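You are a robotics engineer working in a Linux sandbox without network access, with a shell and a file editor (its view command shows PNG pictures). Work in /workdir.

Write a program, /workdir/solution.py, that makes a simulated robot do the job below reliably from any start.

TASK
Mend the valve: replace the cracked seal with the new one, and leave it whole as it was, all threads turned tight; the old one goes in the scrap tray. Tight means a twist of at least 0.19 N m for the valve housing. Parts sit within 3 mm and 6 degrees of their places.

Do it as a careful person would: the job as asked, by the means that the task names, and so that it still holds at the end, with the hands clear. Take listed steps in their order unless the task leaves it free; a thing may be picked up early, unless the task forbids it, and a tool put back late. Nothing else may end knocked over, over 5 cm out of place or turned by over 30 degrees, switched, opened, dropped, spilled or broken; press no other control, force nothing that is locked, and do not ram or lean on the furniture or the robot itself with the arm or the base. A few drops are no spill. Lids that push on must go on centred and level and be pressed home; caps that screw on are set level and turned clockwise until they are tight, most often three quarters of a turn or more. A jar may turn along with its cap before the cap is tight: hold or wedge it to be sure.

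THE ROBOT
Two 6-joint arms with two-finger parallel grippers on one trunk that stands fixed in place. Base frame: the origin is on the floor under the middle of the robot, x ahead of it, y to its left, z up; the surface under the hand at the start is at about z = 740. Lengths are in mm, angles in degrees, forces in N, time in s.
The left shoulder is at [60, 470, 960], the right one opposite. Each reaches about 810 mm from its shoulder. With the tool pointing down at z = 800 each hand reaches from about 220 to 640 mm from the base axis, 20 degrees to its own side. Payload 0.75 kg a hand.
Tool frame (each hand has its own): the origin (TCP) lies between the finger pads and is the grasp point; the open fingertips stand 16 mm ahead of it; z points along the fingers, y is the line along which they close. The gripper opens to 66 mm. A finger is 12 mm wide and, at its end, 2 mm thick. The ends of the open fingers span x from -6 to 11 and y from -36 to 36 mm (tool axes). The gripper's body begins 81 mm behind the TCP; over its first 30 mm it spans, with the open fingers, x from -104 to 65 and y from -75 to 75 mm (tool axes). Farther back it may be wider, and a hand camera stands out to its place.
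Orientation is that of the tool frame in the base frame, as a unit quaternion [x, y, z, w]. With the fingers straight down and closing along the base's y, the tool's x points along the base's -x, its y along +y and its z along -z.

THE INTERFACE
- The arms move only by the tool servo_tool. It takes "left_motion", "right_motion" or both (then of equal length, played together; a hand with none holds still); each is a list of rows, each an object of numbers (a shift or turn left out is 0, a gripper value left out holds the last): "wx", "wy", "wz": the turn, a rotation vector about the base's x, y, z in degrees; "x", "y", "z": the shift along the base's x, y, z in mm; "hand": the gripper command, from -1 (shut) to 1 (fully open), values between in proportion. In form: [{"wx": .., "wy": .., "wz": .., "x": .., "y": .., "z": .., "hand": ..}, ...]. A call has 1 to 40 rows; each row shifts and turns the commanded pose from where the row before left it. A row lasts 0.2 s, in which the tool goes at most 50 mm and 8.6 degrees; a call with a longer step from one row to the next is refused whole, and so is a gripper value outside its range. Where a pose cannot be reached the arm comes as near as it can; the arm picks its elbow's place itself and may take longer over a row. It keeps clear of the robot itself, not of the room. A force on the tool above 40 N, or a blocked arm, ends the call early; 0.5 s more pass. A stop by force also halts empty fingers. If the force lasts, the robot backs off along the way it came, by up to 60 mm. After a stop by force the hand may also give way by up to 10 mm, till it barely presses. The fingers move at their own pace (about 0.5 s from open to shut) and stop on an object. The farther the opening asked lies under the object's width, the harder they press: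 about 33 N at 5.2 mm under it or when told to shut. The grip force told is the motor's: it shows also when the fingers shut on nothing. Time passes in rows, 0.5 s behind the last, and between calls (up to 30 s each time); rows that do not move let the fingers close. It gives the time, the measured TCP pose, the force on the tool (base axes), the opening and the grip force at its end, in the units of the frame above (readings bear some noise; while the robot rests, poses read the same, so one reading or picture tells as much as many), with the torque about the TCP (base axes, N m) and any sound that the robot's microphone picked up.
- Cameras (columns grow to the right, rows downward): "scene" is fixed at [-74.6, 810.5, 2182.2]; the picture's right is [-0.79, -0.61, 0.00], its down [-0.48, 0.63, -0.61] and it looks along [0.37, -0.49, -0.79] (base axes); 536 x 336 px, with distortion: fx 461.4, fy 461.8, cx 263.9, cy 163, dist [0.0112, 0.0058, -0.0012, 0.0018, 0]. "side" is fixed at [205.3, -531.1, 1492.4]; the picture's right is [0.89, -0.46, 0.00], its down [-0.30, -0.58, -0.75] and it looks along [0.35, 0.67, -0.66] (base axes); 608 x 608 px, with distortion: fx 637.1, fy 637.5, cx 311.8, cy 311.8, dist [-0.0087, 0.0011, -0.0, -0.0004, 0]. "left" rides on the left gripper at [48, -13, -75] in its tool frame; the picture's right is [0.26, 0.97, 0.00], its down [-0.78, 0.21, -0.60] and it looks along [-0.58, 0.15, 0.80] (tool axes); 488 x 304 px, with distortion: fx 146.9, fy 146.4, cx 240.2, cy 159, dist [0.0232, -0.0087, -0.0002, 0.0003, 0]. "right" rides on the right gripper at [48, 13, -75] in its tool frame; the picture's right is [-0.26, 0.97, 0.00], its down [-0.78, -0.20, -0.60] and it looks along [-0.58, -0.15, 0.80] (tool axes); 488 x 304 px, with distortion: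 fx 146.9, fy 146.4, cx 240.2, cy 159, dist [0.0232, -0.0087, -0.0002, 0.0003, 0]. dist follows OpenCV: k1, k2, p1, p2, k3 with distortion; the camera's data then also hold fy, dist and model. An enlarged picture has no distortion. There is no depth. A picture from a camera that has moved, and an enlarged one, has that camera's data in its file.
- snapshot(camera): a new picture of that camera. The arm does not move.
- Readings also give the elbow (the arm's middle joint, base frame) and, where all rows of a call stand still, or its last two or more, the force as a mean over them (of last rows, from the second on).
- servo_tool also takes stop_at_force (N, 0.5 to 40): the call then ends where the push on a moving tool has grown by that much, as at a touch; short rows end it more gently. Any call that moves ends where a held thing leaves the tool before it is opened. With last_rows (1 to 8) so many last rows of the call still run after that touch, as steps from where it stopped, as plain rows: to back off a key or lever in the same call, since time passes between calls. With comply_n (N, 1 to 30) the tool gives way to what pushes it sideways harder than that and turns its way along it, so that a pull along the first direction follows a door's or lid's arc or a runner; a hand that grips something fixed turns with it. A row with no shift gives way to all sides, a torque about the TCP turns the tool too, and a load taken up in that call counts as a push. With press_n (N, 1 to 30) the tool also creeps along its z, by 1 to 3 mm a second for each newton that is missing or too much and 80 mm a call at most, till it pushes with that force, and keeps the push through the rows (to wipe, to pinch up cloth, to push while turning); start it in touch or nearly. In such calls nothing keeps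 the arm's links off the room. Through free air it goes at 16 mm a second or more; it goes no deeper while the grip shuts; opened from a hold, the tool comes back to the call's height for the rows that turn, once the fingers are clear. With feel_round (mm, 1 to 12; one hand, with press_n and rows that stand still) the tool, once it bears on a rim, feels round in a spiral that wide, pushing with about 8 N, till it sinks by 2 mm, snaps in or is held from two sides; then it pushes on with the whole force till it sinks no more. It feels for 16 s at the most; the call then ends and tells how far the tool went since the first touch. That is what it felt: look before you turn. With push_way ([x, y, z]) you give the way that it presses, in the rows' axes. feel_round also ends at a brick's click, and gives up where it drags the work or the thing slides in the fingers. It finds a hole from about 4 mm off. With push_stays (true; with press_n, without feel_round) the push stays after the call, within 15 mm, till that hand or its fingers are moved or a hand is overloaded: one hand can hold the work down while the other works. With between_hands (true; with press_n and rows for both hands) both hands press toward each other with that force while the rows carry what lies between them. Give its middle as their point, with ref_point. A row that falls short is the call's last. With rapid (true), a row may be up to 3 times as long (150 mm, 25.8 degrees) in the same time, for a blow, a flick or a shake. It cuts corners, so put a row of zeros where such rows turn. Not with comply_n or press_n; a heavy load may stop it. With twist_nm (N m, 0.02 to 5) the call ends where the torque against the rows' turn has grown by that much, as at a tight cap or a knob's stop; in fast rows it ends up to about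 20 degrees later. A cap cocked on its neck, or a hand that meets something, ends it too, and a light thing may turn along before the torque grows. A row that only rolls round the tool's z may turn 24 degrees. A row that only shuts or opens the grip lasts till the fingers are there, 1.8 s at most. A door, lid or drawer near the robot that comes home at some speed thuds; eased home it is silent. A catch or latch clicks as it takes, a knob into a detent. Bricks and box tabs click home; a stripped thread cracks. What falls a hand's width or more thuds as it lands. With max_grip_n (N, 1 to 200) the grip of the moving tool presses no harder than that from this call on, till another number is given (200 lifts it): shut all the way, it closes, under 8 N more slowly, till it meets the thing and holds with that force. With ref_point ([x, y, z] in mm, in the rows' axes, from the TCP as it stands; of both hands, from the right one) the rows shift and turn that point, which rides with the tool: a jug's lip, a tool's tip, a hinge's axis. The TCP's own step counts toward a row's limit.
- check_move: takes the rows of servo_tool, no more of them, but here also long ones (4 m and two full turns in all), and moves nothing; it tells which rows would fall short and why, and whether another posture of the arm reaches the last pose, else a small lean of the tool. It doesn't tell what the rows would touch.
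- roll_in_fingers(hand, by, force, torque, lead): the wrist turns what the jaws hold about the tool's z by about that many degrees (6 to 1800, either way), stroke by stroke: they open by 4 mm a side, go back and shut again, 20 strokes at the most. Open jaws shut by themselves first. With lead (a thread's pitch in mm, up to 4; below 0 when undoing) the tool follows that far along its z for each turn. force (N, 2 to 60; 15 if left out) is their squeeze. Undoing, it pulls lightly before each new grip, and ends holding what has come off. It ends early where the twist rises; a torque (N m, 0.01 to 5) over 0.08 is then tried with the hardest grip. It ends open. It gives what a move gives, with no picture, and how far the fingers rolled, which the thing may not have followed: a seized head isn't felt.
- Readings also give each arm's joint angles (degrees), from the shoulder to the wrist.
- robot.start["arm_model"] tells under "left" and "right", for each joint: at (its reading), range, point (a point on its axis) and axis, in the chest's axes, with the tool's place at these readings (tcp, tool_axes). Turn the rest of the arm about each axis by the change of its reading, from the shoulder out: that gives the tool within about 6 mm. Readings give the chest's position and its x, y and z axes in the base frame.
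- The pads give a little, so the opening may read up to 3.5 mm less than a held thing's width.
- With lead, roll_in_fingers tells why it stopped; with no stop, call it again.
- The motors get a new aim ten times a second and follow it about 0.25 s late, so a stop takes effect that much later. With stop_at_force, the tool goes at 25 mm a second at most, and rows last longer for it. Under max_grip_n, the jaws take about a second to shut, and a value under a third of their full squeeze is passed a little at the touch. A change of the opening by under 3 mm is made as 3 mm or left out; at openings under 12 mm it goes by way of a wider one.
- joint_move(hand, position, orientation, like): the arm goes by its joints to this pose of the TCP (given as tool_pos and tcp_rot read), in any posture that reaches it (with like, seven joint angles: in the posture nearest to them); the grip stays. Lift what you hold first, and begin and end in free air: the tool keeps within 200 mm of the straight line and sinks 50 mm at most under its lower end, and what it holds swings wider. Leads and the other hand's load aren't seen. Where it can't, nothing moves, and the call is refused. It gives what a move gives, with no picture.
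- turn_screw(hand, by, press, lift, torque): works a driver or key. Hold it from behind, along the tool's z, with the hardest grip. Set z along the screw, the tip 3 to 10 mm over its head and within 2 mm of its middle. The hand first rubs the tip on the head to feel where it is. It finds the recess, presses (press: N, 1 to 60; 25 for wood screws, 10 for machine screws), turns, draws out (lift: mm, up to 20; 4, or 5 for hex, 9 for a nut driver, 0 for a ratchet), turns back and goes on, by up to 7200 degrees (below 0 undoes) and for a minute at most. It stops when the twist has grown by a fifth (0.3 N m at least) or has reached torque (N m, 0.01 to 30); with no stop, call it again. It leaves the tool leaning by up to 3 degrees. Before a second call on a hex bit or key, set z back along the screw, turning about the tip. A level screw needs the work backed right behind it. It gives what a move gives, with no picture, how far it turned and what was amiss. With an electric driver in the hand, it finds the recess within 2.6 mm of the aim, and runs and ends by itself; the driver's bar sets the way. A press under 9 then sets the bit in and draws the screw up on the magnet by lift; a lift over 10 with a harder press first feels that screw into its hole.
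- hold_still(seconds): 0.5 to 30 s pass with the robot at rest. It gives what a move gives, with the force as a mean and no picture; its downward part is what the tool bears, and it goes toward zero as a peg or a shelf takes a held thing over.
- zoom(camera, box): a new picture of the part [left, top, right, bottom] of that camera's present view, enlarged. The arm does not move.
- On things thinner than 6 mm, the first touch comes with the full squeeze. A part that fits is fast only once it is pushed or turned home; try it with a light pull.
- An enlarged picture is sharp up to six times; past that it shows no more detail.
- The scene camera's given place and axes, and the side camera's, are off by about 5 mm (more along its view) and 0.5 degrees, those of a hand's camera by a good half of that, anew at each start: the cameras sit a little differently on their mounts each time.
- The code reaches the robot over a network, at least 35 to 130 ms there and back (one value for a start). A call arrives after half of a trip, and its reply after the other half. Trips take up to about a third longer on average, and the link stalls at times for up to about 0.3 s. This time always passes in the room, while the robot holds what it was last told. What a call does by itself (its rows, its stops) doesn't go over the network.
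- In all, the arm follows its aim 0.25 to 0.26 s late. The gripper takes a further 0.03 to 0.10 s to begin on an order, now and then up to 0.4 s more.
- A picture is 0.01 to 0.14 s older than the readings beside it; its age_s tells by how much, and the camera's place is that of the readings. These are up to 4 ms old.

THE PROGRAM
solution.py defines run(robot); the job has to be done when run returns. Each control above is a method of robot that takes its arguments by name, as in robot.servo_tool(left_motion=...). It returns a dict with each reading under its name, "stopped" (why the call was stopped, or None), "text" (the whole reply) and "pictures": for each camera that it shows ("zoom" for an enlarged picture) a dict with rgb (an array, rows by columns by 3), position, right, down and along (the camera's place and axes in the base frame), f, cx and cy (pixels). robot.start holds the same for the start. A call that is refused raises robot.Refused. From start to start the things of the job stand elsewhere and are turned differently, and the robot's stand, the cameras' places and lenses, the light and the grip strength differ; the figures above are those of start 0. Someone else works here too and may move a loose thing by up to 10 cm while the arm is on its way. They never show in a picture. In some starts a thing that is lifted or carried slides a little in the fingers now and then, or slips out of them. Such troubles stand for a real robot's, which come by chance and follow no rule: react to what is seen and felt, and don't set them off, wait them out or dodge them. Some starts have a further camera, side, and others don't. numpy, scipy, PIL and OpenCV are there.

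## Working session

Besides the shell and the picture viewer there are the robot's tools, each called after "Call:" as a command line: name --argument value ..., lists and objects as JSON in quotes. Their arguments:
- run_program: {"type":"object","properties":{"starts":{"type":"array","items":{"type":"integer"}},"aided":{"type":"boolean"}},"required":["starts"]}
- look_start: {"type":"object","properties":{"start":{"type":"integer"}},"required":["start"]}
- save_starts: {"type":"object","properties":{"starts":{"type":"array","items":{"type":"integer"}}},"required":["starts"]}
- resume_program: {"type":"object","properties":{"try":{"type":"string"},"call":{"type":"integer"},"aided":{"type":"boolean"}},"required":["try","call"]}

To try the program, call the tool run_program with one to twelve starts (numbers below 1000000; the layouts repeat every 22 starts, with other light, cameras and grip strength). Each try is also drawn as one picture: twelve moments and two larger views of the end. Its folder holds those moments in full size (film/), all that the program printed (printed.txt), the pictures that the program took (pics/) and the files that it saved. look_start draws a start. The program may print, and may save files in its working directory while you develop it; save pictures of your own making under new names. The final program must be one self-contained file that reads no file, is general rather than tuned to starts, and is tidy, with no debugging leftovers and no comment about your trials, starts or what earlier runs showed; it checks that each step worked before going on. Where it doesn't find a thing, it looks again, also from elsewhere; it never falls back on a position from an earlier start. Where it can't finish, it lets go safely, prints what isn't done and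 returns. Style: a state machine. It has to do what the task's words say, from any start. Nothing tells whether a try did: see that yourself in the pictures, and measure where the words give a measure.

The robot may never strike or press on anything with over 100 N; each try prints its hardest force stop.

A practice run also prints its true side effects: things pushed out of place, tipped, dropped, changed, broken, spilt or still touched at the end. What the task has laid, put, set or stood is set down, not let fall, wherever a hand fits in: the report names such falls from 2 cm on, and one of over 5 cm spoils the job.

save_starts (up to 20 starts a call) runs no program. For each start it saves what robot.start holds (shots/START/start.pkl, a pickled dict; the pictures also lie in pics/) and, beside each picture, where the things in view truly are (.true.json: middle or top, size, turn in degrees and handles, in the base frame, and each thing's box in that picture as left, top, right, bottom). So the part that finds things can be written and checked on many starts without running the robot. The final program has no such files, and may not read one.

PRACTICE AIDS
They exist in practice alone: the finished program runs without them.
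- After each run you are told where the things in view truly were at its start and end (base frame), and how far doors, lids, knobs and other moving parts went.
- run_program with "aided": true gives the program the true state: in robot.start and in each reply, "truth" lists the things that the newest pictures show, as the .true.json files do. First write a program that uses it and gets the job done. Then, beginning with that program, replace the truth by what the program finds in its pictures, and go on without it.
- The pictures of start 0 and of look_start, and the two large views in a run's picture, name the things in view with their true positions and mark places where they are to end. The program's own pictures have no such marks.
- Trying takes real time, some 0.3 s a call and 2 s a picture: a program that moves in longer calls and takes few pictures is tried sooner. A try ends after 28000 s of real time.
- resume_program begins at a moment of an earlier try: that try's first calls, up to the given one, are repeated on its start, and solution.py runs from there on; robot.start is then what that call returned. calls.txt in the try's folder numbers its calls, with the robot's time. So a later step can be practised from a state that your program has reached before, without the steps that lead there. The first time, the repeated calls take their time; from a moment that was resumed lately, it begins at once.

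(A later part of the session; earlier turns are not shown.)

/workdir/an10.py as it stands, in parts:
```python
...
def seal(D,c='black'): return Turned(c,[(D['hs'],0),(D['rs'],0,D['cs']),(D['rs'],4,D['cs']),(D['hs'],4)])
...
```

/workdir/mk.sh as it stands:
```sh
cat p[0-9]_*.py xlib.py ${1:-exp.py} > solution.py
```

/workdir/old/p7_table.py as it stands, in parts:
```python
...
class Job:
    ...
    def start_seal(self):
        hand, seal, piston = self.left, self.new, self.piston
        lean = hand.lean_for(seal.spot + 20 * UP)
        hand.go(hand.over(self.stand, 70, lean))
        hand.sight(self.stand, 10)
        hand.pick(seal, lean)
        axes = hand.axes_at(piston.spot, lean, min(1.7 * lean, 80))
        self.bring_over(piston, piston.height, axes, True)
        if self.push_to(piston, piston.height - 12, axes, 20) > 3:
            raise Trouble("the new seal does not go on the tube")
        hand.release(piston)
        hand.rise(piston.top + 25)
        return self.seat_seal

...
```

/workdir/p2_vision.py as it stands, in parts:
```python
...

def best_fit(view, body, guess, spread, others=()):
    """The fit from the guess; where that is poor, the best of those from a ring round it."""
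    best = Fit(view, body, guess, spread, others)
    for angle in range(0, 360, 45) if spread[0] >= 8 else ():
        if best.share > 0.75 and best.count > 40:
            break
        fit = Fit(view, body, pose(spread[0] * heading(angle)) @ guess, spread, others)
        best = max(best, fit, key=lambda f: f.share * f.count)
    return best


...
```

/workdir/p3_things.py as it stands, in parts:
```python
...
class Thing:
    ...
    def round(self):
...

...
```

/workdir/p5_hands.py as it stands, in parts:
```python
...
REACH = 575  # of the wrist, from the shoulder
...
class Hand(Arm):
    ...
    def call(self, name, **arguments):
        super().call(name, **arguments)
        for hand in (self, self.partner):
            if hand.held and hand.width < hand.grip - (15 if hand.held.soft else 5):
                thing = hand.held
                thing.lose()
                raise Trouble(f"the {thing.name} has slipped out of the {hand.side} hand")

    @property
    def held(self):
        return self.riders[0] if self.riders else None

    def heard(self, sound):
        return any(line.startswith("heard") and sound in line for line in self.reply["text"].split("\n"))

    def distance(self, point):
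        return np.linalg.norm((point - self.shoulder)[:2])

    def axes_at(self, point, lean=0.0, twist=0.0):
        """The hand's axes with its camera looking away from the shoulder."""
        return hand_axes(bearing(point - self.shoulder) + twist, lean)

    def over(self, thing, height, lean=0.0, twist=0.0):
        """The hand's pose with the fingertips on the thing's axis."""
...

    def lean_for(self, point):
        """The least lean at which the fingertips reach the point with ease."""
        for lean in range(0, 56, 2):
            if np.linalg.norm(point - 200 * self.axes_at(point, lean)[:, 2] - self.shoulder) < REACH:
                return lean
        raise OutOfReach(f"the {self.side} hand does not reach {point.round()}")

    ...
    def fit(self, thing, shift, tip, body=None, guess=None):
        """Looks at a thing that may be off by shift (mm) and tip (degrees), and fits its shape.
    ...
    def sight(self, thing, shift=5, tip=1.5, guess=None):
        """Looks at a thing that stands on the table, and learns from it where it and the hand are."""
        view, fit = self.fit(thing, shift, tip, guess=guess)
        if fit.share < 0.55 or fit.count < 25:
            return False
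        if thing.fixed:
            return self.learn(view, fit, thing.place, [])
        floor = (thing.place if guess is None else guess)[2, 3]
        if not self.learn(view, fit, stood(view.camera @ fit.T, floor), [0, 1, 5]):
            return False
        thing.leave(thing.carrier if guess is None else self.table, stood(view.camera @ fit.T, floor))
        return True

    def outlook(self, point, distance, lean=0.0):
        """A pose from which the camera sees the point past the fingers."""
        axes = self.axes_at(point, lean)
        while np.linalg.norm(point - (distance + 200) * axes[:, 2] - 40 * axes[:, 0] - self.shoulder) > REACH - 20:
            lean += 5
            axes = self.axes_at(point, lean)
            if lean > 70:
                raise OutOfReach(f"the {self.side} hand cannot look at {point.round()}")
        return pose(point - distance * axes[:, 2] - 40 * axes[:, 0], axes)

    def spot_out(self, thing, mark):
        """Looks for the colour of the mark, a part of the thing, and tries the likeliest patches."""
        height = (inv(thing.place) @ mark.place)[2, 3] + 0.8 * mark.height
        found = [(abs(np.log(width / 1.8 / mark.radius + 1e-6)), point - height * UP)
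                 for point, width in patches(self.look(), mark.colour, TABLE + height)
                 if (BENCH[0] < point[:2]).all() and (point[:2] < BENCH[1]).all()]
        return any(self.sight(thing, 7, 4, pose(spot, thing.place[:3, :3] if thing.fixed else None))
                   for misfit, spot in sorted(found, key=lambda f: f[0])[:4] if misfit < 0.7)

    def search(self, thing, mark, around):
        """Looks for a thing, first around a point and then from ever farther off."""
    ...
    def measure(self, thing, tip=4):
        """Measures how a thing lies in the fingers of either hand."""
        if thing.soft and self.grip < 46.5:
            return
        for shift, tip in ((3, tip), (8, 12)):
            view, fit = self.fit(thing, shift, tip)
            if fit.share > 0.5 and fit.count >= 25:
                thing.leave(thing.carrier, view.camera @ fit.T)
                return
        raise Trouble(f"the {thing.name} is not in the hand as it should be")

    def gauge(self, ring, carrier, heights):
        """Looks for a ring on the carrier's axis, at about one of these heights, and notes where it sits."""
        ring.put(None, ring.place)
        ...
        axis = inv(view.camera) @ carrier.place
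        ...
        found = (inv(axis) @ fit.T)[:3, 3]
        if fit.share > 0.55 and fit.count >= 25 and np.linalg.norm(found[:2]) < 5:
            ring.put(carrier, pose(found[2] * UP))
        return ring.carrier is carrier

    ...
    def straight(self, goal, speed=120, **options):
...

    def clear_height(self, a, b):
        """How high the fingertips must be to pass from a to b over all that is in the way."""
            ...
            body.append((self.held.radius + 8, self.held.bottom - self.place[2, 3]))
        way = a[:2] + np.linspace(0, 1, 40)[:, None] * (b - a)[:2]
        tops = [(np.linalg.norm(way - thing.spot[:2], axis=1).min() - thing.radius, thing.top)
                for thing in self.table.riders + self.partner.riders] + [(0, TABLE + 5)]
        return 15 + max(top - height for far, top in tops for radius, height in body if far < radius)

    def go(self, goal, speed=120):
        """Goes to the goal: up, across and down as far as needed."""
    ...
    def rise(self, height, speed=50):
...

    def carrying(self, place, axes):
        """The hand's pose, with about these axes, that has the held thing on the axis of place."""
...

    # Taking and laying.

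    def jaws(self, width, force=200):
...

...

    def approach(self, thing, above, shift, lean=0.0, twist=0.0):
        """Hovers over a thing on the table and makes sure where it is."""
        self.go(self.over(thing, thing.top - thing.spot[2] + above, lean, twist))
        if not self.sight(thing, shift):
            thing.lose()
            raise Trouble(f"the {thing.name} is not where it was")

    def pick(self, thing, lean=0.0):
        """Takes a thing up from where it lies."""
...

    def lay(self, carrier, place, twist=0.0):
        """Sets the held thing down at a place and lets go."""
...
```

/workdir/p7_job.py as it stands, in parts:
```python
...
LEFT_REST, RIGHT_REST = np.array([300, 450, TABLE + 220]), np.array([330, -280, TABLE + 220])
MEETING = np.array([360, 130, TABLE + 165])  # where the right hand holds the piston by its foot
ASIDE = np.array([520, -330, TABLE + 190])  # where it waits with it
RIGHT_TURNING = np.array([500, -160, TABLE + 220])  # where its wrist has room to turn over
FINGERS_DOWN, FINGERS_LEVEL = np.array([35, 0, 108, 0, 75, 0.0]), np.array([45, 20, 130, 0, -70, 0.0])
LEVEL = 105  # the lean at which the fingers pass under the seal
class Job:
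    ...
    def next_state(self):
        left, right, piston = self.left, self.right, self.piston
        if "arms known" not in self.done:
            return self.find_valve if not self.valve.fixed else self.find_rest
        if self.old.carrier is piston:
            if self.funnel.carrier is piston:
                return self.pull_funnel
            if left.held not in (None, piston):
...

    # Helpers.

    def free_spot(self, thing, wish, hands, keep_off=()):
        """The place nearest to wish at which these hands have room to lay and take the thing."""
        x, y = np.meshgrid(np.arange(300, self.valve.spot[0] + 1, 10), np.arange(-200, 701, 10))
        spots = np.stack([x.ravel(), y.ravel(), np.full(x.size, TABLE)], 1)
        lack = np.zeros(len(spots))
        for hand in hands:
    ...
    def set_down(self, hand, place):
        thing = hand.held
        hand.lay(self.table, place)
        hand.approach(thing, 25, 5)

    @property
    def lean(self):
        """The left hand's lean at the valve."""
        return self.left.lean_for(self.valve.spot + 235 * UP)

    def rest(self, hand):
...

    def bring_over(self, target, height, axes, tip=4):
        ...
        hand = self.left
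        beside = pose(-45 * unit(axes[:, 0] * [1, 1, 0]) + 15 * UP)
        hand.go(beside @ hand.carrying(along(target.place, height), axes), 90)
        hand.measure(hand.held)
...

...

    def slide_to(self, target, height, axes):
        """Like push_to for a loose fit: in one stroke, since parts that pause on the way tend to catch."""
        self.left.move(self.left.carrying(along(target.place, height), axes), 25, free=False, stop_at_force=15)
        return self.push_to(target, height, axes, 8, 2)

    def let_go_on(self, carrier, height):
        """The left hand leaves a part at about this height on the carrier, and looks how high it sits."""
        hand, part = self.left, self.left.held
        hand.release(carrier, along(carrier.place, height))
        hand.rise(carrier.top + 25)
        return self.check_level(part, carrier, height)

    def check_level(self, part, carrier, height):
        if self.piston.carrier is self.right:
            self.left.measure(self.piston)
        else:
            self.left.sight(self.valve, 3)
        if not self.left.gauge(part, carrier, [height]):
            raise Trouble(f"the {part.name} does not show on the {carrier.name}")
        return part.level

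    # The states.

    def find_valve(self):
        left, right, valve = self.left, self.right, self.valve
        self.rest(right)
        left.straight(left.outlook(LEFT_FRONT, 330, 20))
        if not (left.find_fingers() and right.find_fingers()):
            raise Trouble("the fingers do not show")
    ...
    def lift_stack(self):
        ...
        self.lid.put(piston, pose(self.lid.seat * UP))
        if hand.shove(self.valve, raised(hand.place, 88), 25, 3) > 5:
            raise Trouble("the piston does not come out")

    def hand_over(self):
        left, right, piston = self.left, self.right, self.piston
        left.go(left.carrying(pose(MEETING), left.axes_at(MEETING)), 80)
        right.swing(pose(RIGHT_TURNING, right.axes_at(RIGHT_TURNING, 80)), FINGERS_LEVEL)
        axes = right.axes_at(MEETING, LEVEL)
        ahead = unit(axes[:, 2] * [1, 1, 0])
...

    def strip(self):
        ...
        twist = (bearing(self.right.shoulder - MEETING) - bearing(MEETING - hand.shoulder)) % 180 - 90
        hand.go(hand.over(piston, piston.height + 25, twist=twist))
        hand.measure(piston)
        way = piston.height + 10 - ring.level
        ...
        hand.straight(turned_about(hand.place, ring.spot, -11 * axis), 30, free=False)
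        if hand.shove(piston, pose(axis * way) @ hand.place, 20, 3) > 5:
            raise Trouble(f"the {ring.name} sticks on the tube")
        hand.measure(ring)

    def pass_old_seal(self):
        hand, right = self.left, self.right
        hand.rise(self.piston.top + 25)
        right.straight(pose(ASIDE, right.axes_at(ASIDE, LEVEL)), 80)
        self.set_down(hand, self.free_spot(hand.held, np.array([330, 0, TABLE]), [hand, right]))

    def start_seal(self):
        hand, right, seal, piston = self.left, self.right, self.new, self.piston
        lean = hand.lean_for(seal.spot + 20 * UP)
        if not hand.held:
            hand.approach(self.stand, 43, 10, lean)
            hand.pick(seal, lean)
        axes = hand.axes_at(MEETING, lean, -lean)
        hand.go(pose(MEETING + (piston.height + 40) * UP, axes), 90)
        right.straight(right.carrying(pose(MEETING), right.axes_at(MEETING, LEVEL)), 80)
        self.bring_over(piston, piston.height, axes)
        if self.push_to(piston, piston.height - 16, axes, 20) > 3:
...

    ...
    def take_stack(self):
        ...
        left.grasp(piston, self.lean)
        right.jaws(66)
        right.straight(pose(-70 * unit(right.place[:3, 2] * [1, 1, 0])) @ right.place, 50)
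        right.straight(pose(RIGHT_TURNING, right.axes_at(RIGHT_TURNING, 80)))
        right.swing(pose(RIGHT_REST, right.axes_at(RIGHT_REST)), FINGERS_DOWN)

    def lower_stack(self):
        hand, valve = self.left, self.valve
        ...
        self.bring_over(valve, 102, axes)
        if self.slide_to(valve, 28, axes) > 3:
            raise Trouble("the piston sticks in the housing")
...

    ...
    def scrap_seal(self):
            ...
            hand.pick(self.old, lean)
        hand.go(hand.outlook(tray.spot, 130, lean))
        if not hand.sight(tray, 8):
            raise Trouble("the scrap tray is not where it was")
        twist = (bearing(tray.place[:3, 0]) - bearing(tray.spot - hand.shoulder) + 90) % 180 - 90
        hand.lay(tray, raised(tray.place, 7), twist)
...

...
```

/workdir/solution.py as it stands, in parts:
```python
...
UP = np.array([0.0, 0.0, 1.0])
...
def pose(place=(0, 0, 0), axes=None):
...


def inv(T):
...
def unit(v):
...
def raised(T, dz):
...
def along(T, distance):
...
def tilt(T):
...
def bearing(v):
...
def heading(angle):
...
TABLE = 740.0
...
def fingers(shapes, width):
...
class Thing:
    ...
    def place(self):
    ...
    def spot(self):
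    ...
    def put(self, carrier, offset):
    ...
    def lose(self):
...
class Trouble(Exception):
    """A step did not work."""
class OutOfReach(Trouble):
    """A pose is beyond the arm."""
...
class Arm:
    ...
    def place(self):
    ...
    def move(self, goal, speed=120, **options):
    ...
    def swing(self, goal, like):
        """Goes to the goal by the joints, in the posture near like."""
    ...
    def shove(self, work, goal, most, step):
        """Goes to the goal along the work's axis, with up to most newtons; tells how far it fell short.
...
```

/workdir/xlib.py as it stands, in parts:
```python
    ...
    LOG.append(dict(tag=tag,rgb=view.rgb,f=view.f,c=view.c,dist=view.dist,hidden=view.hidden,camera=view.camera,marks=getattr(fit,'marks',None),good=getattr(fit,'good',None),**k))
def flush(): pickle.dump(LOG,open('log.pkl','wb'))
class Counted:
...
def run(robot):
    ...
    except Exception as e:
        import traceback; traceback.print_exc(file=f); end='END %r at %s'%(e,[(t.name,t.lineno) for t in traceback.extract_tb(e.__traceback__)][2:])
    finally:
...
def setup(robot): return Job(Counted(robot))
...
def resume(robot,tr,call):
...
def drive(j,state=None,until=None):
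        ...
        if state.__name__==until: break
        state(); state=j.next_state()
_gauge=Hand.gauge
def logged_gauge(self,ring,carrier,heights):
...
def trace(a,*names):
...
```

View /workdir/pics/a.png

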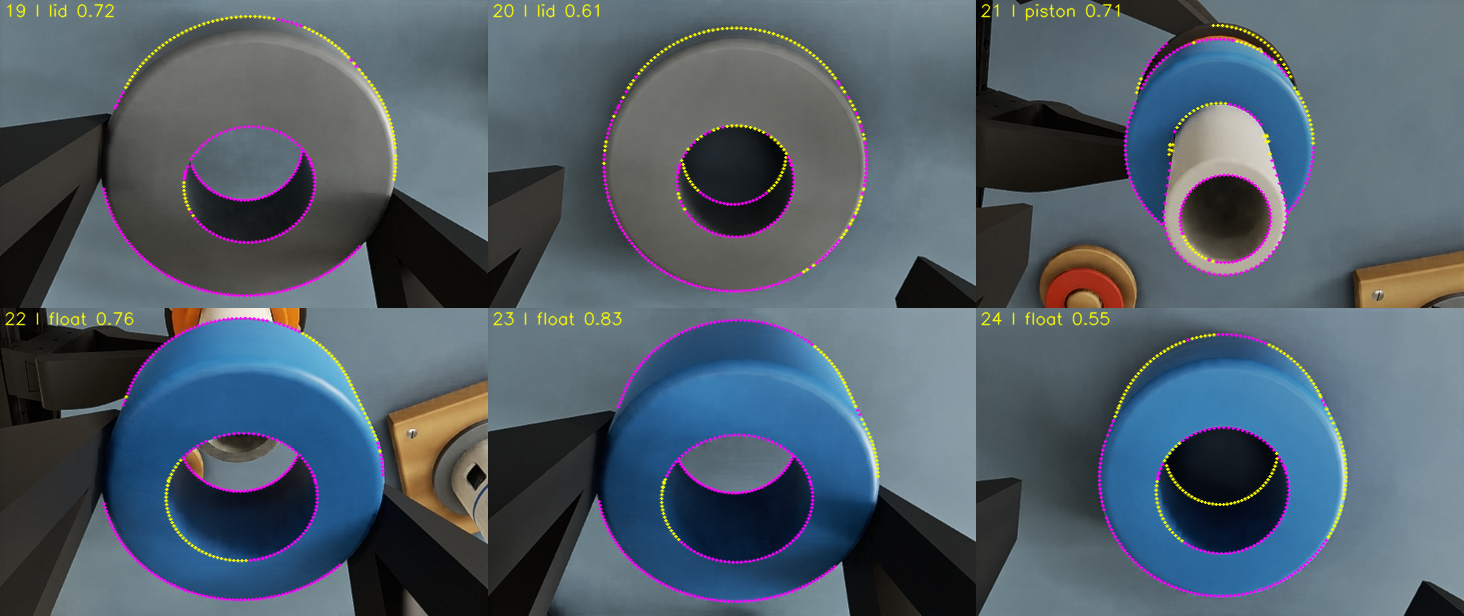

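```bash
cd /workdir && tail -8 runs/069_start16/calls.txt | cut -c1-220; grep -v '^  File\|^    ' runs/069_start15/full.txt | sed -n '11,200p' | cut -c1-130
```

```text
60 122.6 s servo_tool
61 123.6 s servo_tool
62 124.5 s servo_tool
63 125.5 s servo_tool
64 126.5 s servo_tool
65 127.4 s servo_tool
66 128.5 s servo_tool
67 130.1 s servo_tool
== pull_funnel call 26 t 57.8
   #8 l valve 0.95 n327 [-0.   0.3 -0.1 -0.  -0.1] err [11.3  2.2 -0.1] tilt 0.1/0
   close funnel at [ 0.6 -0.7 23.9] -> [ 1.  -0.5 24.4] w 33.3 F [-3.6  0.8 -2.3] [-5.1  0.6  0.4]
   ! call 40 servo_tool ['heard: pop']  
   #9 l funnel 0.85 n192 [-0.5 -0.6  3.2 -0.8 -0.1] err [10.9  2.2  0.2] tilt 1.2/2
== park call 42 t 84.5
   #10 l funnel 0.90 n200 [-0.1 -0.5 -0.1 -0.5 -0.4] err [ 4.9 -2.  -1. ] tilt 0.5/1
   #11 l funnel 0.92 n263 [ 0.7  0.4 -1.3 -0.3  0.1] err [ 5.9 -1.5 -1.3] tilt 0.3/0
== lift_stack call 52 t 110.9
   #12 l valve 0.95 n299 [-0.2  0.3 -0.1  0.2 -0.1] err [11.1  1.9 -0.1] tilt 0.2/0
   close piston at [-0.3  0.2 88.7] -> [ 0.1  0.3 88.8] w 22.3 F [-1.1  0.1 -0.4] [ 2.5 -0.2  0.2]
   ! call 64 servo_tool ['heard: pop']  
   shove 32 calls, short -1.5 F [ 5.3 -1.7  2.5] work moved [0. 0. 0.]
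== hand_over call 91 t 162.7
   #13 r piston 0.89 n127 [-16.8  13.    1.6  -0.1  -2.8] err [-5.5 10.1  1.6] tilt 2.7/1
   #14 r piston 0.84 n166 [ 0.1 -1.4 -1.1  0.2 -0.1] err [14.  -4.6 -0.9] tilt 0.2/1
   close piston at [2.  4.4 8.4] -> [2.1 4.3 8.7] w 30.4 F [ 0.1 -0.5 -0.1] [-2.2 -2.8  2.9]
== strip call 103 t 193.2
   #15 l piston 0.79 n286 [-3.4  2.9  0.5  1.5  2.4] err [13.  -1.4  0. ] tilt 2.9/1
   close lid at [ 0.7 -0.3  8.2] -> [ 0.4 -0.7  8.5] w 57.1 F [ 1.5 -1.  -0.5] [ 1.2 -1.4 -0.4]
   shove 19 calls, short -0.0 F [-0.2  2.1 -3.4] work moved [ 0.3 -0.2 -0.2]
   #16 l lid 0.87 n282 [-0.1 -0.1  0.  -1.2 -1.7] err [13.8 -1.9  0.6] tilt 0.7/1
== park call 130 t 228.2
   #17 l lid 0.80 n259 [ 0.  -0.2  0.   0.  -0.1] err [ 6.7 -0.3 -0.5] tilt 0.2/0
   #18 l lid 0.62 n199 [ 0.2  0.3 -0.4  0.1 -0.1] err [ 7.  -0.3 -0.4] tilt 0.2/0
== strip call 141 t 259.2
   #19 l piston 0.81 n236 [ 2.9 -2.6  0.2 -1.4 -1.5] err [14.7 -2.8  0.4] tilt 1.2/1
   close float at [-0.5  0.6  6.8] -> [-0.8  0.2  7.4] w 46.6 F [-4.4  5.  -4.6] [-3.2  4.   0. ]
   shove 26 calls, short -0.1 F [ 3.1 -3.2  1.9] work moved [ 0.  -0.   0.1]
   #20 l float 0.96 n303 [-0.1  0.   0.5  0.4 -0.1] err [14.3 -1.8  0.7] tilt 1.3/1
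== park call 176 t 312.7
   #21 l float 0.91 n291 [-0.4  0.  -0.3  0.3 -0.1] err [ 5.7 -2.9 -0.2] tilt 0.5/1
   #22 l float 0.66 n216 [-0.  -0.4 -0.1 -1.   0.5] err [ 5.5 -2.7 -0.1] tilt 1.1/0
== strip call 187 t 344.5
   #23 l piston 0.82 n254 [ 0.2  0.6  0.7 -0.1 -0. ] err [13.9 -2.1  1.1] tilt 1.1/1
   close collar at [ 1.6 -0.7  8.5] -> [ 1.3 -0.6  8.6] w 32.7 F [ 2.3 -2.3  1.8] [-1.9  1.7  0.7]
   shove 33 calls, short 0.1 F [-0.5 -1.1 -0.5] work moved [ 1.5 -0.6 -0. ]
   #24 l collar 0.82 n273 [-0.   0.3 -0.4  0.5 -0.3] err [14.3 -1.2  0.5] tilt 1.3/2
== park call 231 t 408.6
   #25 l collar 0.89 n296 [-0.5  0.1 -0.1 -0.2 -0. ] err [ 3.6 -1.4 -0.2] tilt 0.2/0
   #26 l collar 0.89 n297 [ 0.5 -0.1 -0.2 -0.1  0.2] err [ 4.2 -1.4 -0.2] tilt 0.2/0
== strip call 242 t 441.5
   #27 l piston 0.90 n219 [ 0.3  0.4 -0.6  0.5 -0.1] err [14.4 -1.9 -0.1] tilt 1.2/1
   close cracked seal at [ 0.5 -0.3 -0.1] -> [ 0.5 -0.4 -0.3] w 48.4 F [ 4.9 -6.   1.4] [ 1.9 -1.8  0.1]
   shove 33 calls, short -1.3 F [ 3.8 -3.2  1.7] work moved [ 1.3  0.5 12. ]
   #28 l cracked seal 0.90 n256 [-0.1  0.1 -0.1 -1.3 -1.7] err [14.1 -1.6  1.2] tilt 1.9/2
== pass_old_seal call 284 t 506.3
   #29 l cracked seal 1.00 n304 [ 0.3  0.3  0.  -0.3 -0.2] err [17.1 -2.9  0.8] tilt 0.7/0
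   #30 l cracked seal 0.84 n257 [ 0.2 -0.7  0.6 -0.3  0.1] err [17.3 -3.   0.6] tilt 0.3/0
== start_seal call 295 t 539.3
   #31 l stand 0.89 n176 [-0.3 -0.3 -1.   0.1  0.1] err [17.5  2.5 -0.5] tilt 0.1/0
   #32 l new seal 0.85 n182 [ 0.1 -0.2 -0.2 -0.2 -0.2] err [17.8  2.  -0.2] tilt 0.3/0
   #33 l new seal 0.89 n335 [-0.1  0.3  0.3 -0.  -0.2] err [17.7  2.3  0.3] tilt 0.2/0
   close new seal at [ 2.5 -1.6  0.9] -> [ 2.3 -1.2  0.6] w 47.2 F [-5.8  2.9 -0.6] [ 2.9 -1.9 -1.2]
   #34 l new seal 1.00 n345 [ 1.  -1.7 -0.2 -0.1 -1.1] err [15.8 -3.  -0. ] tilt 0.4/0
   #35 l piston 1.00 n55 [-0.2 -1.  -0.3  0.5  0.4] err [14.9 -3.8  0.2] tilt 0.8/1
   shove 18 calls, short -0.2 F [ 2.9 -1.8 -2. ] work moved [-0.3 -0.7 -3.8]
== thread_collar call 343 t 621.6
   #36 l collar 0.90 n250 [ 0.4  0.4 -0.4 -0.2 -0.1] err [ 4.5 -0.6 -0.4] tilt 0.2/0
   #37 l collar 0.91 n338 [-0.3  0.   0.5 -0.1  0.2] err [ 4.2 -0.3  0.5] tilt 0.2/0
   close collar at [1.4 1.1 6.5] -> [1.4 1.2 6.6] w 32.7 F [-1.6 -1.4 -2.6] [ 3.1 -0.6 -0.4]
   #38 l collar 0.88 n282 [ 0.7  0.4  0.3 -0.2 -0.3] err [14.4 -1.8  0.6] tilt 0.6/1
   #39 l piston 0.69 n162 [-1.3 -0.6  2.9  0.  -0. ] err [14.  -3.5  3.4] tilt 0.8/1
   ! call 369 servo_tool  stopped in row 3 (left hand): the force on the tool changed by as much as was asked; the c 
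   shove 11 calls, short -3.6 F [ 3.5 -3.  -3.3] work moved [-1.2  0.4 -3.2]
   shove 34 calls, short -2.0 F [-0.7 -0.6 -7.2] work moved [-3.  -0.1 -8.5]
   #40 l piston 0.72 n231 [ 0.5  0.6 -3.4  1.6 -0.4] err [14.1 -2.7 -0.5] tilt 1.3/2
   gauge collar True 25.6 err [13.9 -4.2  0.1] tilt 1.3/1
== thread_float call 418 t 738.6
   #41 l float 0.71 n199 [ 0.4  1.5  0.1  0.1 -0.5] err [ 6.6 -0.8  0.1] tilt 0.5/0
   #42 l float 0.67 n237 [ 0.2 -0.2 -0.1 -0.  -0.6] err [ 6.5 -1.1 -0.1] tilt 0.6/0
   close float at [-0.1 -0.4  6.2] -> [0.1 0.3 6.5] w 46.6 F [-5.9 -1.5 -2.7] [0.4 1.4 0.1]
   #43 l float 0.91 n288 [ 1.2 -0.1 -0.1  0.5 -0.3] err [15.  -1.4  0.3] tilt 2.5/2
   #44 l piston 0.71 n205 [ 0.3  0.2 -0.1 -0.1 -0.4] err [14.  -2.9 -0.4] tilt 1.8/2
   ! call 443 servo_tool  stopped in row 3 (left hand): the force on the tool changed by as much as was asked; the c 
   shove 30 calls, short 0.3 F [ 12.4 -15.5   4.6] work moved [-1.7  0.5 -2. ]
   #45 l piston 0.71 n226 [-1.   0.7  0.1  0.5  0.6] err [14.  -2.9 -0.2] tilt 2.1/2
   gauge float True 40.1 err [14.  -2.9 -0.1] tilt 2.1/1
== take_stack call 477 t 835.5
   #46 l piston 0.74 n212 [ 0.7 -0.7 -0.1 -0.7 -0.5] err [13.5 -3.3 -0.3] tilt 1.5/2
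   close piston at [-1.1 -1.5 86.5] -> [-1.1 -1.5 86.6] w 22.3 F [-2.4  5.3 -5. ] [ 0.6 -1.3 -0.1]
== lower_stack call 489 t 863.6
Traceback (most recent call last):
<run_path>.OutOfReach: the left hand does not reach [616. 294. 945.]
```

```bash
cd /workdir && cat > exp.py <<'E'
def test(robot):
    j,s=resume(robot,'069_start16',50); trace(j.left,'piston','lid'); drive(j,s,'hand_over')
E
sh mk.sh
```

```text
(no output)
```

Call:
resume_program --try "069_start16" --call 50 --aided true

```text
start 16: the program ran to its end; ended at 102 s after 0 calls; force stops 0; side effects: none; picture: runs/070_start16/film.png
truly, at the start (base frame, mm): valve piston middle [520.0, 210.0, 822.0], turned -90.0 degrees; new seal middle [498.0, -105.0, 762.0], turned -60.0 degrees; valve housing middle [520.0, 210.0, 804.0], turned -90.0 degrees; housing lid middle [520.0, 210.0, 845.0], turned -90.0 degrees; overflow funnel middle [520.0, 210.0, 884.0], turned -90.0 degrees; cracked seal middle [520.0, 210.0, 789.0], turned -90.0 degrees; scrap top [520.0, -280.0, 744.0], turned -90.0 degrees; seal stand middle [498.0, -105.0, 753.0], turned -60.0 degrees
truly, at the end (base frame, mm): valve piston middle [520.0, 210.0, 822.0], turned -90.0 degrees; new seal middle [498.0, -105.0, 762.0], turned -60.0 degrees; valve housing middle [520.0, 210.0, 804.0], turned -90.0 degrees; housing lid middle [520.0, 210.0, 845.0], turned -90.0 degrees; overflow funnel middle [445.0, 509.0, 759.0], turned -55.0 degrees; cracked seal middle [520.0, 211.0, 789.0], turned -90.0 degrees; scrap top [520.0, -280.0, 744.0], turned -90.0 degrees; scrap tray middle [520.0, -280.0, 752.0], turned -90.0 degrees; seal stand middle [498.0, -105.0, 753.0], turned -60.0 degrees
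== lift_stack call 50 t 102.2
END AttributeError("Can't get local object 'trace.<locals>.g'") at [('drive', 1489), ('save', 1464)]
```

```bash
cd /workdir; cat runs/070_start16/full.txt | cut -c1-150 | grep -v '^  File' | head -50
```

```text
== lift_stack call 50 t 102.2
Traceback (most recent call last):
AttributeError: Can't get local object 'trace.<locals>.g'
```

```bash
cd /workdir && python3 - <<'E'
s=open('xlib.py').read()
s=s.replace("            snd=[l","            if 't' in r: HIST.append('%d t%.1f %s '%(DEV['n'],r['t'],k[:5])+' | '.join('%s F%s w%.1f'%(np.array(r[h+'_tool_pos'])-[0,0,740],np.array(r[h+'_wrist_force']).round(),r[h+'_gripper_width']) for h in ('left','right')))\n            snd=[l")
s=s.replace("LOG=[];","LOG=[]; HIST=[];").replace("def flush(): ","def flush(): open('hist.txt','w').write('\\n'.join(HIST)); ")
open('xlib.py','w').write(s)
E
cat > exp.py <<'E'
def test(robot):
    j,s=resume(robot,'069_start16',50); trace(j.left,'piston','lid'); s()
E
sh mk.sh
```

```text
(no output)
```

Call:
resume_program --try "069_start16" --call 50 --aided true

```text
start 16: the program ran to its end; ended at 155 s after 79 calls; force stops 0; side effects: fv piston is still touched; picture: runs/071_start16/film.png
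truly, at the start (base frame, mm): valve piston middle [520.0, 210.0, 822.0], turned -90.0 degrees; new seal middle [498.0, -105.0, 762.0], turned -60.0 degrees; valve housing middle [520.0, 210.0, 804.0], turned -90.0 degrees; housing lid middle [520.0, 210.0, 845.0], turned -90.0 degrees; overflow funnel middle [520.0, 210.0, 884.0], turned -90.0 degrees; cracked seal middle [520.0, 210.0, 789.0], turned -90.0 degrees; scrap top [520.0, -280.0, 744.0], turned -90.0 degrees; seal stand middle [498.0, -105.0, 753.0], turned -60.0 degrees
truly, at the end (base frame, mm): valve piston middle [521.0, 209.0, 914.0], turned -90.0 degrees; new seal middle [498.0, -105.0, 762.0], turned -60.0 degrees; backing collar middle [521.0, 209.0, 891.0], turned -90.0 degrees; valve float middle [521.0, 209.0, 911.0], turned -90.0 degrees; valve housing middle [520.0, 210.0, 804.0], turned -90.0 degrees; housing lid middle [520.0, 210.0, 932.0], turned -90.0 degrees; overflow funnel middle [445.0, 509.0, 759.0], turned -55.0 degrees; cracked seal middle [521.0, 209.0, 881.0], turned -90.0 degrees; scrap top [520.0, -280.0, 744.0], turned -90.0 degrees; scrap tray middle [520.0, -280.0, 752.0], turned -90.0 degrees; leaflet middle [744.0, 4.0, 873.0], turned -98.0 degrees; seal stand middle [498.0, -105.0, 753.0], turned -60.0 degrees
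END ok
```

```bash
cd /workdir; cat runs/071_start16/full.txt | cut -c1-150 | grep -v '^  File' | head -40
```

```text
      [440.4 509.  147.7] [-4.7 -0.8 -4.2] 65.8 piston[520 210 822]/1/y-90 lid[520 210 845]/0/y-90
      [522.5 210.7 165.5] [-11.5   5.6  -3.7] 65.8 piston[520 210 822]/1/y-90 lid[520 210 845]/0/y-90
   #0 l valve 0.95 n312 [-0.1 -0.  -0.2  0.2 -0. ] err [ 2.8  2.1 -0.2] tilt 0.2/0
      [523.7 212.3 124.8] [-4.3  1.4 -1.2] 65.8 piston[520 210 822]/1/y-90 lid[520 210 845]/0/y-90
      [522.9 212.3 126.7] [-12.1   5.5  -2.3] 65.8 piston[520 210 822]/1/y-90 lid[520 210 845]/0/y-90
      [523.2 212.4 123.8] [0.6 0.1 0.8] 65.8 piston[520 210 822]/1/y-90 lid[520 210 845]/0/y-90
      [522.9 213.  116.8] [ 2.2 -1.8  0.7] 65.8 piston[520 210 822]/1/y-90 lid[520 210 845]/0/y-90
      [522.2 213.1 117.2] [-13.    6.8  -0.4] 22.9 piston[520 211 823]/0/y-90 lid[520 210 845]/0/y-90
   close piston at [ 0.   0.7 87.8] -> [-0.6  0.8 88.2] w 22.9 F [ 2.2 -1.8  0.7] [-13.    6.8  -0.4]
      [523.1 213.1 120.4] [-7.2  4.2 -7.4] 22.9 piston[521 210 826]/1/y-90 lid[520 210 845]/0/y-90
      [521.9 213.1 119.2] [17.1 -8.9 -1.9] 22.9 piston[519 211 825]/1/y-90 lid[520 210 845]/0/y-90
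      [522.4 213.1 121.7] [ 19.1 -10.6  -2.8] 22.9 piston[521 210 827]/1/y-90 lid[520 210 845]/0/y-90
      [522.5 213.2 121.9] [14.  -7.3 -6.2] 22.9 piston[521 210 827]/1/y-90 lid[520 210 845]/0/y-90
   ! call 74 servo_tool ['heard: pop']  
      [523.2 211.9 126.9] [-3.5  1.8 -9. ] 22.9 piston[521 209 832]/0/y-90 lid[520 210 850]/0/y-90
      [522.8 213.1 129.4] [ 7.1 -3.8 -5.5] 22.9 piston[520 210 835]/0/y-90 lid[519 211 853]/0/y-90
      [523.2 212.7 135.8] [ 3.7 -2.  -5.3] 22.9 piston[521 210 841]/0/y-90 lid[520 210 859]/0/y-90
      [521.6 213.2 139.6] [-20.1   9.8  -3.3] 22.9 piston[519 211 845]/0/y-90 lid[518 211 863]/0/y-90
      [521.1 213.5 140. ] [-17.4   9.3  -3.6] 22.9 piston[519 211 845]/1/y-90 lid[518 211 863]/1/y-90
      [524.1 212.8 147.2] [-19.2   8.9  -3.1] 22.9 piston[522 210 853]/0/y-90 lid[521 211 870]/0/y-90
      [521.6 214.2 147.5] [15.3 -8.6  0.4] 22.9 piston[519 212 853]/1/y-90 lid[518 212 871]/1/y-90
      [523.2 213.7 148.2] [ 22.7 -12.1   0.9] 22.9 piston[521 211 854]/0/y-90 lid[520 211 871]/0/y-90
      [523.1 213.8 150.2] [ 9.8 -6.  -4.4] 22.9 piston[521 211 856]/0/y-90 lid[520 211 873]/0/y-90
      [521.3 214.2 151.3] [ 1.  -0.4 -8.3] 22.9 piston[519 212 857]/1/y-90 lid[518 212 874]/1/y-90
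      [523.9 212.  157.3] [-1.5  0.7 -7.4] 22.9 piston[522 209 863]/1/y-90 lid[521 210 880]/0/y-90
      [523.4 212.5 163.8] [-5.3  4.1 -7.7] 22.9 piston[521 210 869]/0/y-90 lid[520 210 887]/0/y-90
      [522.  213.1 165.9] [-7.   3.7 -7.5] 22.9 piston[520 211 872]/0/y-90 lid[519 211 889]/0/y-90
      [522.4 212.8 167.8] [-6.6  2.5 -7.4] 22.9 piston[520 210 873]/0/y-90 lid[519 211 891]/0/y-90
      [521.7 213.4 168.3] [ 8.7 -4.  -5.1] 22.9 piston[519 211 874]/0/y-90 lid[519 211 891]/0/y-90
      [522.1 213.2 171.6] [-0.6  0.6 -7.5] 22.9 piston[520 211 877]/0/y-90 lid[519 211 895]/0/y-90
      [523.  212.7 175.2] [-10.4   5.8  -4.9] 22.9 piston[521 210 881]/0/y-90 lid[520 210 898]/0/y-90
      [523.1 212.5 181.9] [-15.6   7.1  -6.7] 22.9 piston[521 210 887]/0/y-90 lid[520 210 905]/0/y-90
      [522.3 212.8 186.8] [-8.6  5.5 -8.2] 22.9 piston[520 210 893]/0/y-90 lid[519 211 910]/0/y-90
      [522.5 213.1 187.3] [ 5.9 -3.7 -3.7] 22.9 piston[520 211 893]/0/y-90 lid[519 211 910]/0/y-90
      [522.8 213.2 192.5] [ 6.8 -3.9 -2.1] 22.9 piston[520 211 898]/0/y-90 lid[520 211 916]/0/y-90
      [521.4 213.8 193.2] [-6.6  3.1 -7.6] 22.9 piston[519 211 899]/1/y-90 lid[518 212 917]/1/y-90
      [521.8 213.8 195.2] [-0.5  0.5 -5.2] 22.9 piston[519 211 901]/1/y-90 lid[519 212 918]/1/y-90
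      [522.6 211.9 198.5] [-5.2  2.6 -7.8] 22.9 piston[520 209 904]/0/y-90 lid[519 210 921]/0/y-90
      [523.  213.6 200. ] [-3.1  1.1 -8.2] 22.9 piston[521 211 906]/0/y-90 lid[520 211 923]/0/y-90
      [522.2 213.7 202. ] [-2.9  1.6 -9.1] 22.9 piston[520 211 908]/1/y-90 lid[519 211 925]/0/y-90
```

```bash
cd /workdir && python3 - <<'E'
def sub(f,a,b,n=1):
    s=open(f).read(); assert a in s,(f,a); open(f,'w').write(s.replace(a,b,n))
sub('p2_vision.py','''def best_fit(''','''    @property
    def sound(self):
        return self.share > 0.42 and self.count >= 30


def best_fit(''')
sub('p2_vision.py','[:, None]\n\n\n    @property','[:, None]\n\n    @property')
sub('p5_hands.py','if fit.share < 0.55 or fit.count < 25:','if not fit.sound:')
sub('p5_hands.py','if fit.share > 0.5 and fit.count >= 25:','if fit.sound:')
sub('p5_hands.py','if fit.share > 0.55 and fit.count >= 25 and','if fit.sound and')
sub('p5_hands.py','''    def lean_for(self, point):
        """The least lean at which the fingertips reach the point with ease."""
        for lean in range(0, 56, 2):
            if np.linalg.norm(point - 200 * self.axes_at(point, lean)[:, 2] - self.shoulder) < REACH:
                return lean
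''','''    def stretch(self, goal):
        """How far the wrist is from the shoulder with the hand at the goal."""
        return np.linalg.norm(along(goal, -200)[:3, 3] - self.shoulder - self.errors[15:18])

    def lean_for(self, point):
        """The least lean at which the fingertips reach the point with ease."""
        for lean in range(0, 56, 2):
            if self.stretch(pose(point, self.axes_at(point, lean))) < REACH:
                return lean
''')
s=open('p5_hands.py').read()
a=s.index('    def outlook('); b=s.index('    def spot_out(')
s=s[:a]+'''    def outlook(self, point, distance, lean=0):
        """A pose from which the camera sees the point past the fingers."""
        for lean in range(lean, 71, 5):
            goal = pose(point, self.axes_at(point, lean)) @ pose([-40, 0, -distance])
            if self.stretch(goal) < REACH - 20:
                return goal
        raise OutOfReach(f"the {self.side} hand cannot look at {point.round()}")

'''+s[b:]
s=s.replace('''    # Taking and laying.
''','''    def slide(self, work, goal, most):
        """Like shove for a loose fit: in whole strokes, since parts that pause on the way tend to catch."""
        goal = inv(work.place) @ goal
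        for _ in range(6):
            if not self.move(work.place @ goal, 25, free=False, stop_at_force=15):
                break
            left = (goal - inv(work.place) @ self.place)[2, 3]
            if abs(left) < 12 or self.shove(work, along(work.place, np.sign(left) * 7 - left) @ goal, most, 2) > 5:
                break
        return abs((goal - inv(work.place) @ self.place)[2, 3])

    # Taking and laying.
''')
open('p5_hands.py','w').write(s)
s=open('p7_job.py').read()
s=s.replace('''        left, right, piston = self.left, self.right, self.piston
        if "arms known" not in self.done:
            return self.find_valve if not self.valve.fixed else self.find_rest
''','''        left, right, piston = self.left, self.right, self.piston
        if "arms known" not in self.done:
            return self.find_valve if not self.valve.fixed else self.find_rest
        if self.lost:
            return self.park if left.held else self.find_lost
''')
s=s.replace('''    # Helpers.
''','''    # Helpers.

    @property
    def lost(self):
        things = (self.piston, self.stand, self.tray, self.new, self.collar, self.float, self.lid, self.funnel, self.old)
        return next((thing for thing in things if thing.carrier is None), None)
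''')
s=s.replace('''        hand.lay(self.table, place)
        hand.approach(thing, 25, 5)
''','''        hand.lay(self.table, place)
        hand.confirm(thing, 5)
''')
s=s.replace('''        return self.left.lean_for(self.valve.spot + 235 * UP)
''','''        return self.left.lean_for(self.valve.spot + 30 * heading(bearing(self.valve.spot - self.left.shoulder)) + 210 * UP)
''')
s=s.replace('''        beside = pose(-45 * unit(axes[:, 0] * [1, 1, 0]) + 15 * UP)
''','''        beside = pose((30 if target is self.valve else 45) * unit(-axes[:, 0] * [1, 1, 0]) + 15 * UP)
''')
a=s.index('    def slide_to('); b=s.index('    def let_go_on')
s=s[:a]+'''    def slide_to(self, target, height, axes):
        return self.left.slide(target, self.left.carrying(along(target.place, height), axes), 15)

    def present(self, axes):
        """Has the right hand hold the piston upright at the meeting place, under the left hand with these axes."""
        left, right, piston = self.left, self.right, self.piston
        if np.linalg.norm(piston.spot - MEETING) > 25 or tilt(piston.place) > 4:
            left.go(pose(MEETING + (piston.height + 60) * UP, axes), 90)
            right.straight(right.carrying(pose(MEETING), right.axes_at(MEETING, LEVEL)), 80)

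    def step_aside(self):
        """Gets the right hand with the piston out of the left hand's way."""
        left, right, piston = self.left, self.right, self.piston
        if right.held is piston and np.linalg.norm(piston.spot - ASIDE) > 50:
            if np.linalg.norm((left.place[:3, 3] - piston.spot)[:2]) < 150:
                left.rise(piston.top + 25)
            right.straight(right.carrying(pose(ASIDE), right.axes_at(ASIDE, LEVEL)), 80)

    def turn_right_down(self):
        """Draws the empty right hand back and turns its fingers down again."""
        right = self.right
        right.jaws(66)
        if np.linalg.norm(right.place[:3, 3] - MEETING) < 90:
            right.straight(pose(-70 * unit(right.place[:3, 2] * [1, 1, 0])) @ right.place, 50)
        right.straight(pose(RIGHT_TURNING, right.axes_at(RIGHT_TURNING, 80)))
        right.swing(pose(RIGHT_REST, right.axes_at(RIGHT_REST)), FINGERS_DOWN)

'''+s[b:]
s=s.replace('''        if hand.shove(self.valve, raised(hand.place, 88), 25, 3) > 5:
            raise Trouble("the piston does not come out")
''','''        goal = raised(hand.place, 117 - piston.spot[2] + TABLE)
        if hand.shove(self.valve, raised(hand.place, 14), 25, 3) > 5 or hand.slide(self.valve, goal, 20) > 5:
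            raise Trouble("the piston does not come out")
''')
s=s.replace('''        left.go(left.carrying(pose(MEETING), left.axes_at(MEETING)), 80)
''','''        left.go(left.carrying(pose(MEETING), left.axes_at(MEETING)), 80)
        left.measure(piston)
''')
s=s.replace('''        hand.go(hand.over(piston, piston.height + 25, twist=twist))
''','''        self.present(hand.axes_at(MEETING, twist=twist))
        hand.go(hand.over(piston, piston.height + 25, twist=twist))
''')
s=s.replace('''        if hand.shove(piston, pose(axis * way) @ hand.place, 20, 3) > 5:
''','''        goal = pose(axis * way) @ hand.place
        if (hand.shove(piston, goal, 20, 4) if ring.soft else hand.slide(piston, goal, 15)) > 5:
''')
s=s.replace('''        hand.rise(self.piston.top + 25)
        right.straight(pose(ASIDE, right.axes_at(ASIDE, LEVEL)), 80)
        self.set_down''','''        self.step_aside()
        self.set_down''')
s=s.replace('''        hand, right, seal, piston = self.left, self.right, self.new, self.piston
        lean = hand.lean_for(seal.spot + 20 * UP)
        if not hand.held:
            hand.approach(self.stand, 43, 10, lean)
            hand.pick(seal, lean)
        axes = hand.axes_at(MEETING, lean, -lean)
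        hand.go(pose(MEETING + (piston.height + 40) * UP, axes), 90)
        right.straight(right.carrying(pose(MEETING), right.axes_at(MEETING, LEVEL)), 80)
''','''        hand, seal, piston = self.left, self.new, self.piston
        if not hand.held:
            self.step_aside()
            lean = hand.lean_for(seal.spot + 20 * UP)
            if seal.carrier is self.stand:
                hand.approach(self.stand, 43, 10, lean)
            hand.pick(seal, lean)
        lean = 180 - tilt(seal.offset)
        axes = hand.axes_at(MEETING, lean, -lean)
        self.present(axes)
''')
s=s.replace('''        if not hand.held:
            hand.pick(collar)
        axes = hand.axes_at(MEETING)
''','''        self.fetch(collar)
        axes = hand.axes_at(MEETING)
        self.present(axes)
''')
s=s.replace('''        if not hand.held:
            hand.pick(self.float)
        axes = hand.axes_at(MEETING)
''','''        self.fetch(self.float)
        axes = hand.axes_at(MEETING)
        self.present(axes)
''')
s=s.replace('''        if not hand.held:
            hand.pick(self.lid, self.lean)
''','''        self.fetch(self.lid, self.lean)
''').replace('''        if not hand.held:
            hand.pick(funnel, self.lean)
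''','''        self.fetch(funnel, self.lean)
''')
s=s.replace('''    def let_go_on(''','''    def fetch(self, part, lean=0):
        hand = self.left
        if not hand.held:
            if part.spot[1] < MEETING[1] + 150:
                self.step_aside()
            hand.pick(part, max(lean, hand.lean_for(part.spot + 45 * UP)))

    def let_go_on(''')
s=s.replace('''        right.jaws(66)
        right.straight(pose(-70 * unit(right.place[:3, 2] * [1, 1, 0])) @ right.place, 50)
        right.straight(pose(RIGHT_TURNING, right.axes_at(RIGHT_TURNING, 80)))
        right.swing(pose(RIGHT_REST, right.axes_at(RIGHT_REST)), FINGERS_DOWN)

    def lower_stack''','''        self.turn_right_down()

    def lower_stack''')
s=s.replace('''        left, right, piston = self.left, self.right, self.piston
        left.go(left.over(piston, piston.height + 25, self.lean))
''','''        left, piston = self.left, self.piston
        self.present(left.axes_at(MEETING))
        left.go(left.over(piston, piston.height + 25, self.lean))
''')
s=s.replace('''if self.slide_to(valve, 28, axes) > 3:''','''if self.slide_to(valve, 29, axes) > 4:''')
s=s.replace('''        hand.go(hand.outlook(tray.spot, 130, lean))
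        if not hand.sight(tray, 8):
            raise Trouble("the scrap tray is not where it was")
''','''        hand.go(hand.outlook(tray.spot, 130, lean))
        hand.confirm(tray, 8)
''')
s+='''
    # The states that deal with troubles.

    def recover(self):
        """Gets the hands free of the work."""
        left, right, part = self.left, self.right, self.left.held
        if not right.held and right.place[2, 2] > -0.5:
            self.turn_right_down()
        for work in (self.piston, self.valve):
            if part and part is not work and np.linalg.norm((part.spot - work.spot)[:2]) < 20:
                if part.bottom < work.top + 5:
                    left.shove(work, raised(left.place, work.top + 10 - part.bottom), 22, 3)
        for hand in (left, right):
            if not hand.held:
                hand.jaws(min(max(hand.width, 22) + 8, 66))
                here = hand.place[:3, 3]
                hand.rise(max(hand.clear_height(here, here) + 10, here[2] + 20))
                hand.jaws(66)

    def find_lost(self):
        """Looks for a thing where it may have dropped back to, and then on the table."""
        left, right, piston, thing = self.left, self.right, self.piston, self.lost
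        for work in (piston, self.valve, self.stand):
            if work is not thing and work.carrier and np.linalg.norm((thing.spot - work.spot)[:2]) < 40:
                if self.find_on(work, thing):
                    return
        self.step_aside()
        hands = [hand for hand in (left, right) if hand.held is not piston]
        for hand in sorted(hands, key=lambda hand: hand.distance(thing.spot)):
            if hand.search(thing, self.new if thing is self.stand else thing, thing.spot):
                return
            self.rest(hand)
        raise Trouble(f"the {thing.name} is not found")

    def find_on(self, work, thing):
        hand, piston, valve = self.left, self.piston, self.valve
        if work is piston and piston.carrier is self.right:
            hand.go(hand.over(piston, piston.height + 45))
            hand.measure(piston)
        else:
            hand.approach(valve if work is piston else work, 45, 5, hand.lean_for(work.spot + (work.height + 65) * UP))
        if work is self.stand:
            return hand.gauge(thing, work, [20])
        if work is piston:
            return thing is not self.lid and hand.gauge(thing, piston, range(thing.seat, piston.height, 12))
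        if self.lid.carrier is piston and thing is piston:
            self.lid.put(valve, pose(96 * UP))
        return hand.gauge(thing, valve, [29, 40] if thing is piston else [96, 108, 120])
'''
open('p7_job.py','w').write(s)
sub('p5_hands.py','''    def approach(self, thing, above, shift, lean=0.0, twist=0.0):
        """Hovers over a thing on the table and makes sure where it is."""
        self.go(self.over(thing, thing.top - thing.spot[2] + above, lean, twist))
        if not self.sight(thing, shift):
            thing.lose()
            raise Trouble(f"the {thing.name} is not where it was")
''','''    def confirm(self, thing, shift):
        if not self.sight(thing, shift):
            thing.lose()
            raise Trouble(f"the {thing.name} is not where it was")

    def approach(self, thing, above, shift, lean=0.0):
        """Hovers over a thing on the table and makes sure where it is."""
        self.go(self.over(thing, thing.top - thing.spot[2] + above, lean))
        self.confirm(thing, shift)
''')
s=open('xlib.py').read()
s=s.replace('''        state(); state=j.next_state()
''','''        try: state(); state=j.next_state()
        except (Trouble,j.left.robot.Refused) as e:
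            import traceback
            print('TROUBLE',state.__name__,'call',DEV['n'],e,[t.name for t in traceback.extract_tb(e.__traceback__)][2:5]); DEV['tr']=DEV.get('tr',0)+1
            if DEV['tr']>DEV.get('most',3): raise
            state=j.recover
''')
s=s.replace("'END %r at %s'%(e,[(t.name,t.lineno) for t in traceback.extract_tb(e.__traceback__)][2:])","'END %r'%e+('' if isinstance(e,Trouble) else str([(t.name,t.lineno) for t in traceback.extract_tb(e.__traceback__)][2:]))")
open('xlib.py','w').write(s)
E
cat > exp.py <<'E'
def test(robot):
    drive(setup(robot))
E
sh mk.sh; python3 -m pyflakes solution.py 2>/dev/null | head; python3 -c "import solution"
```

```text
(no output)
```

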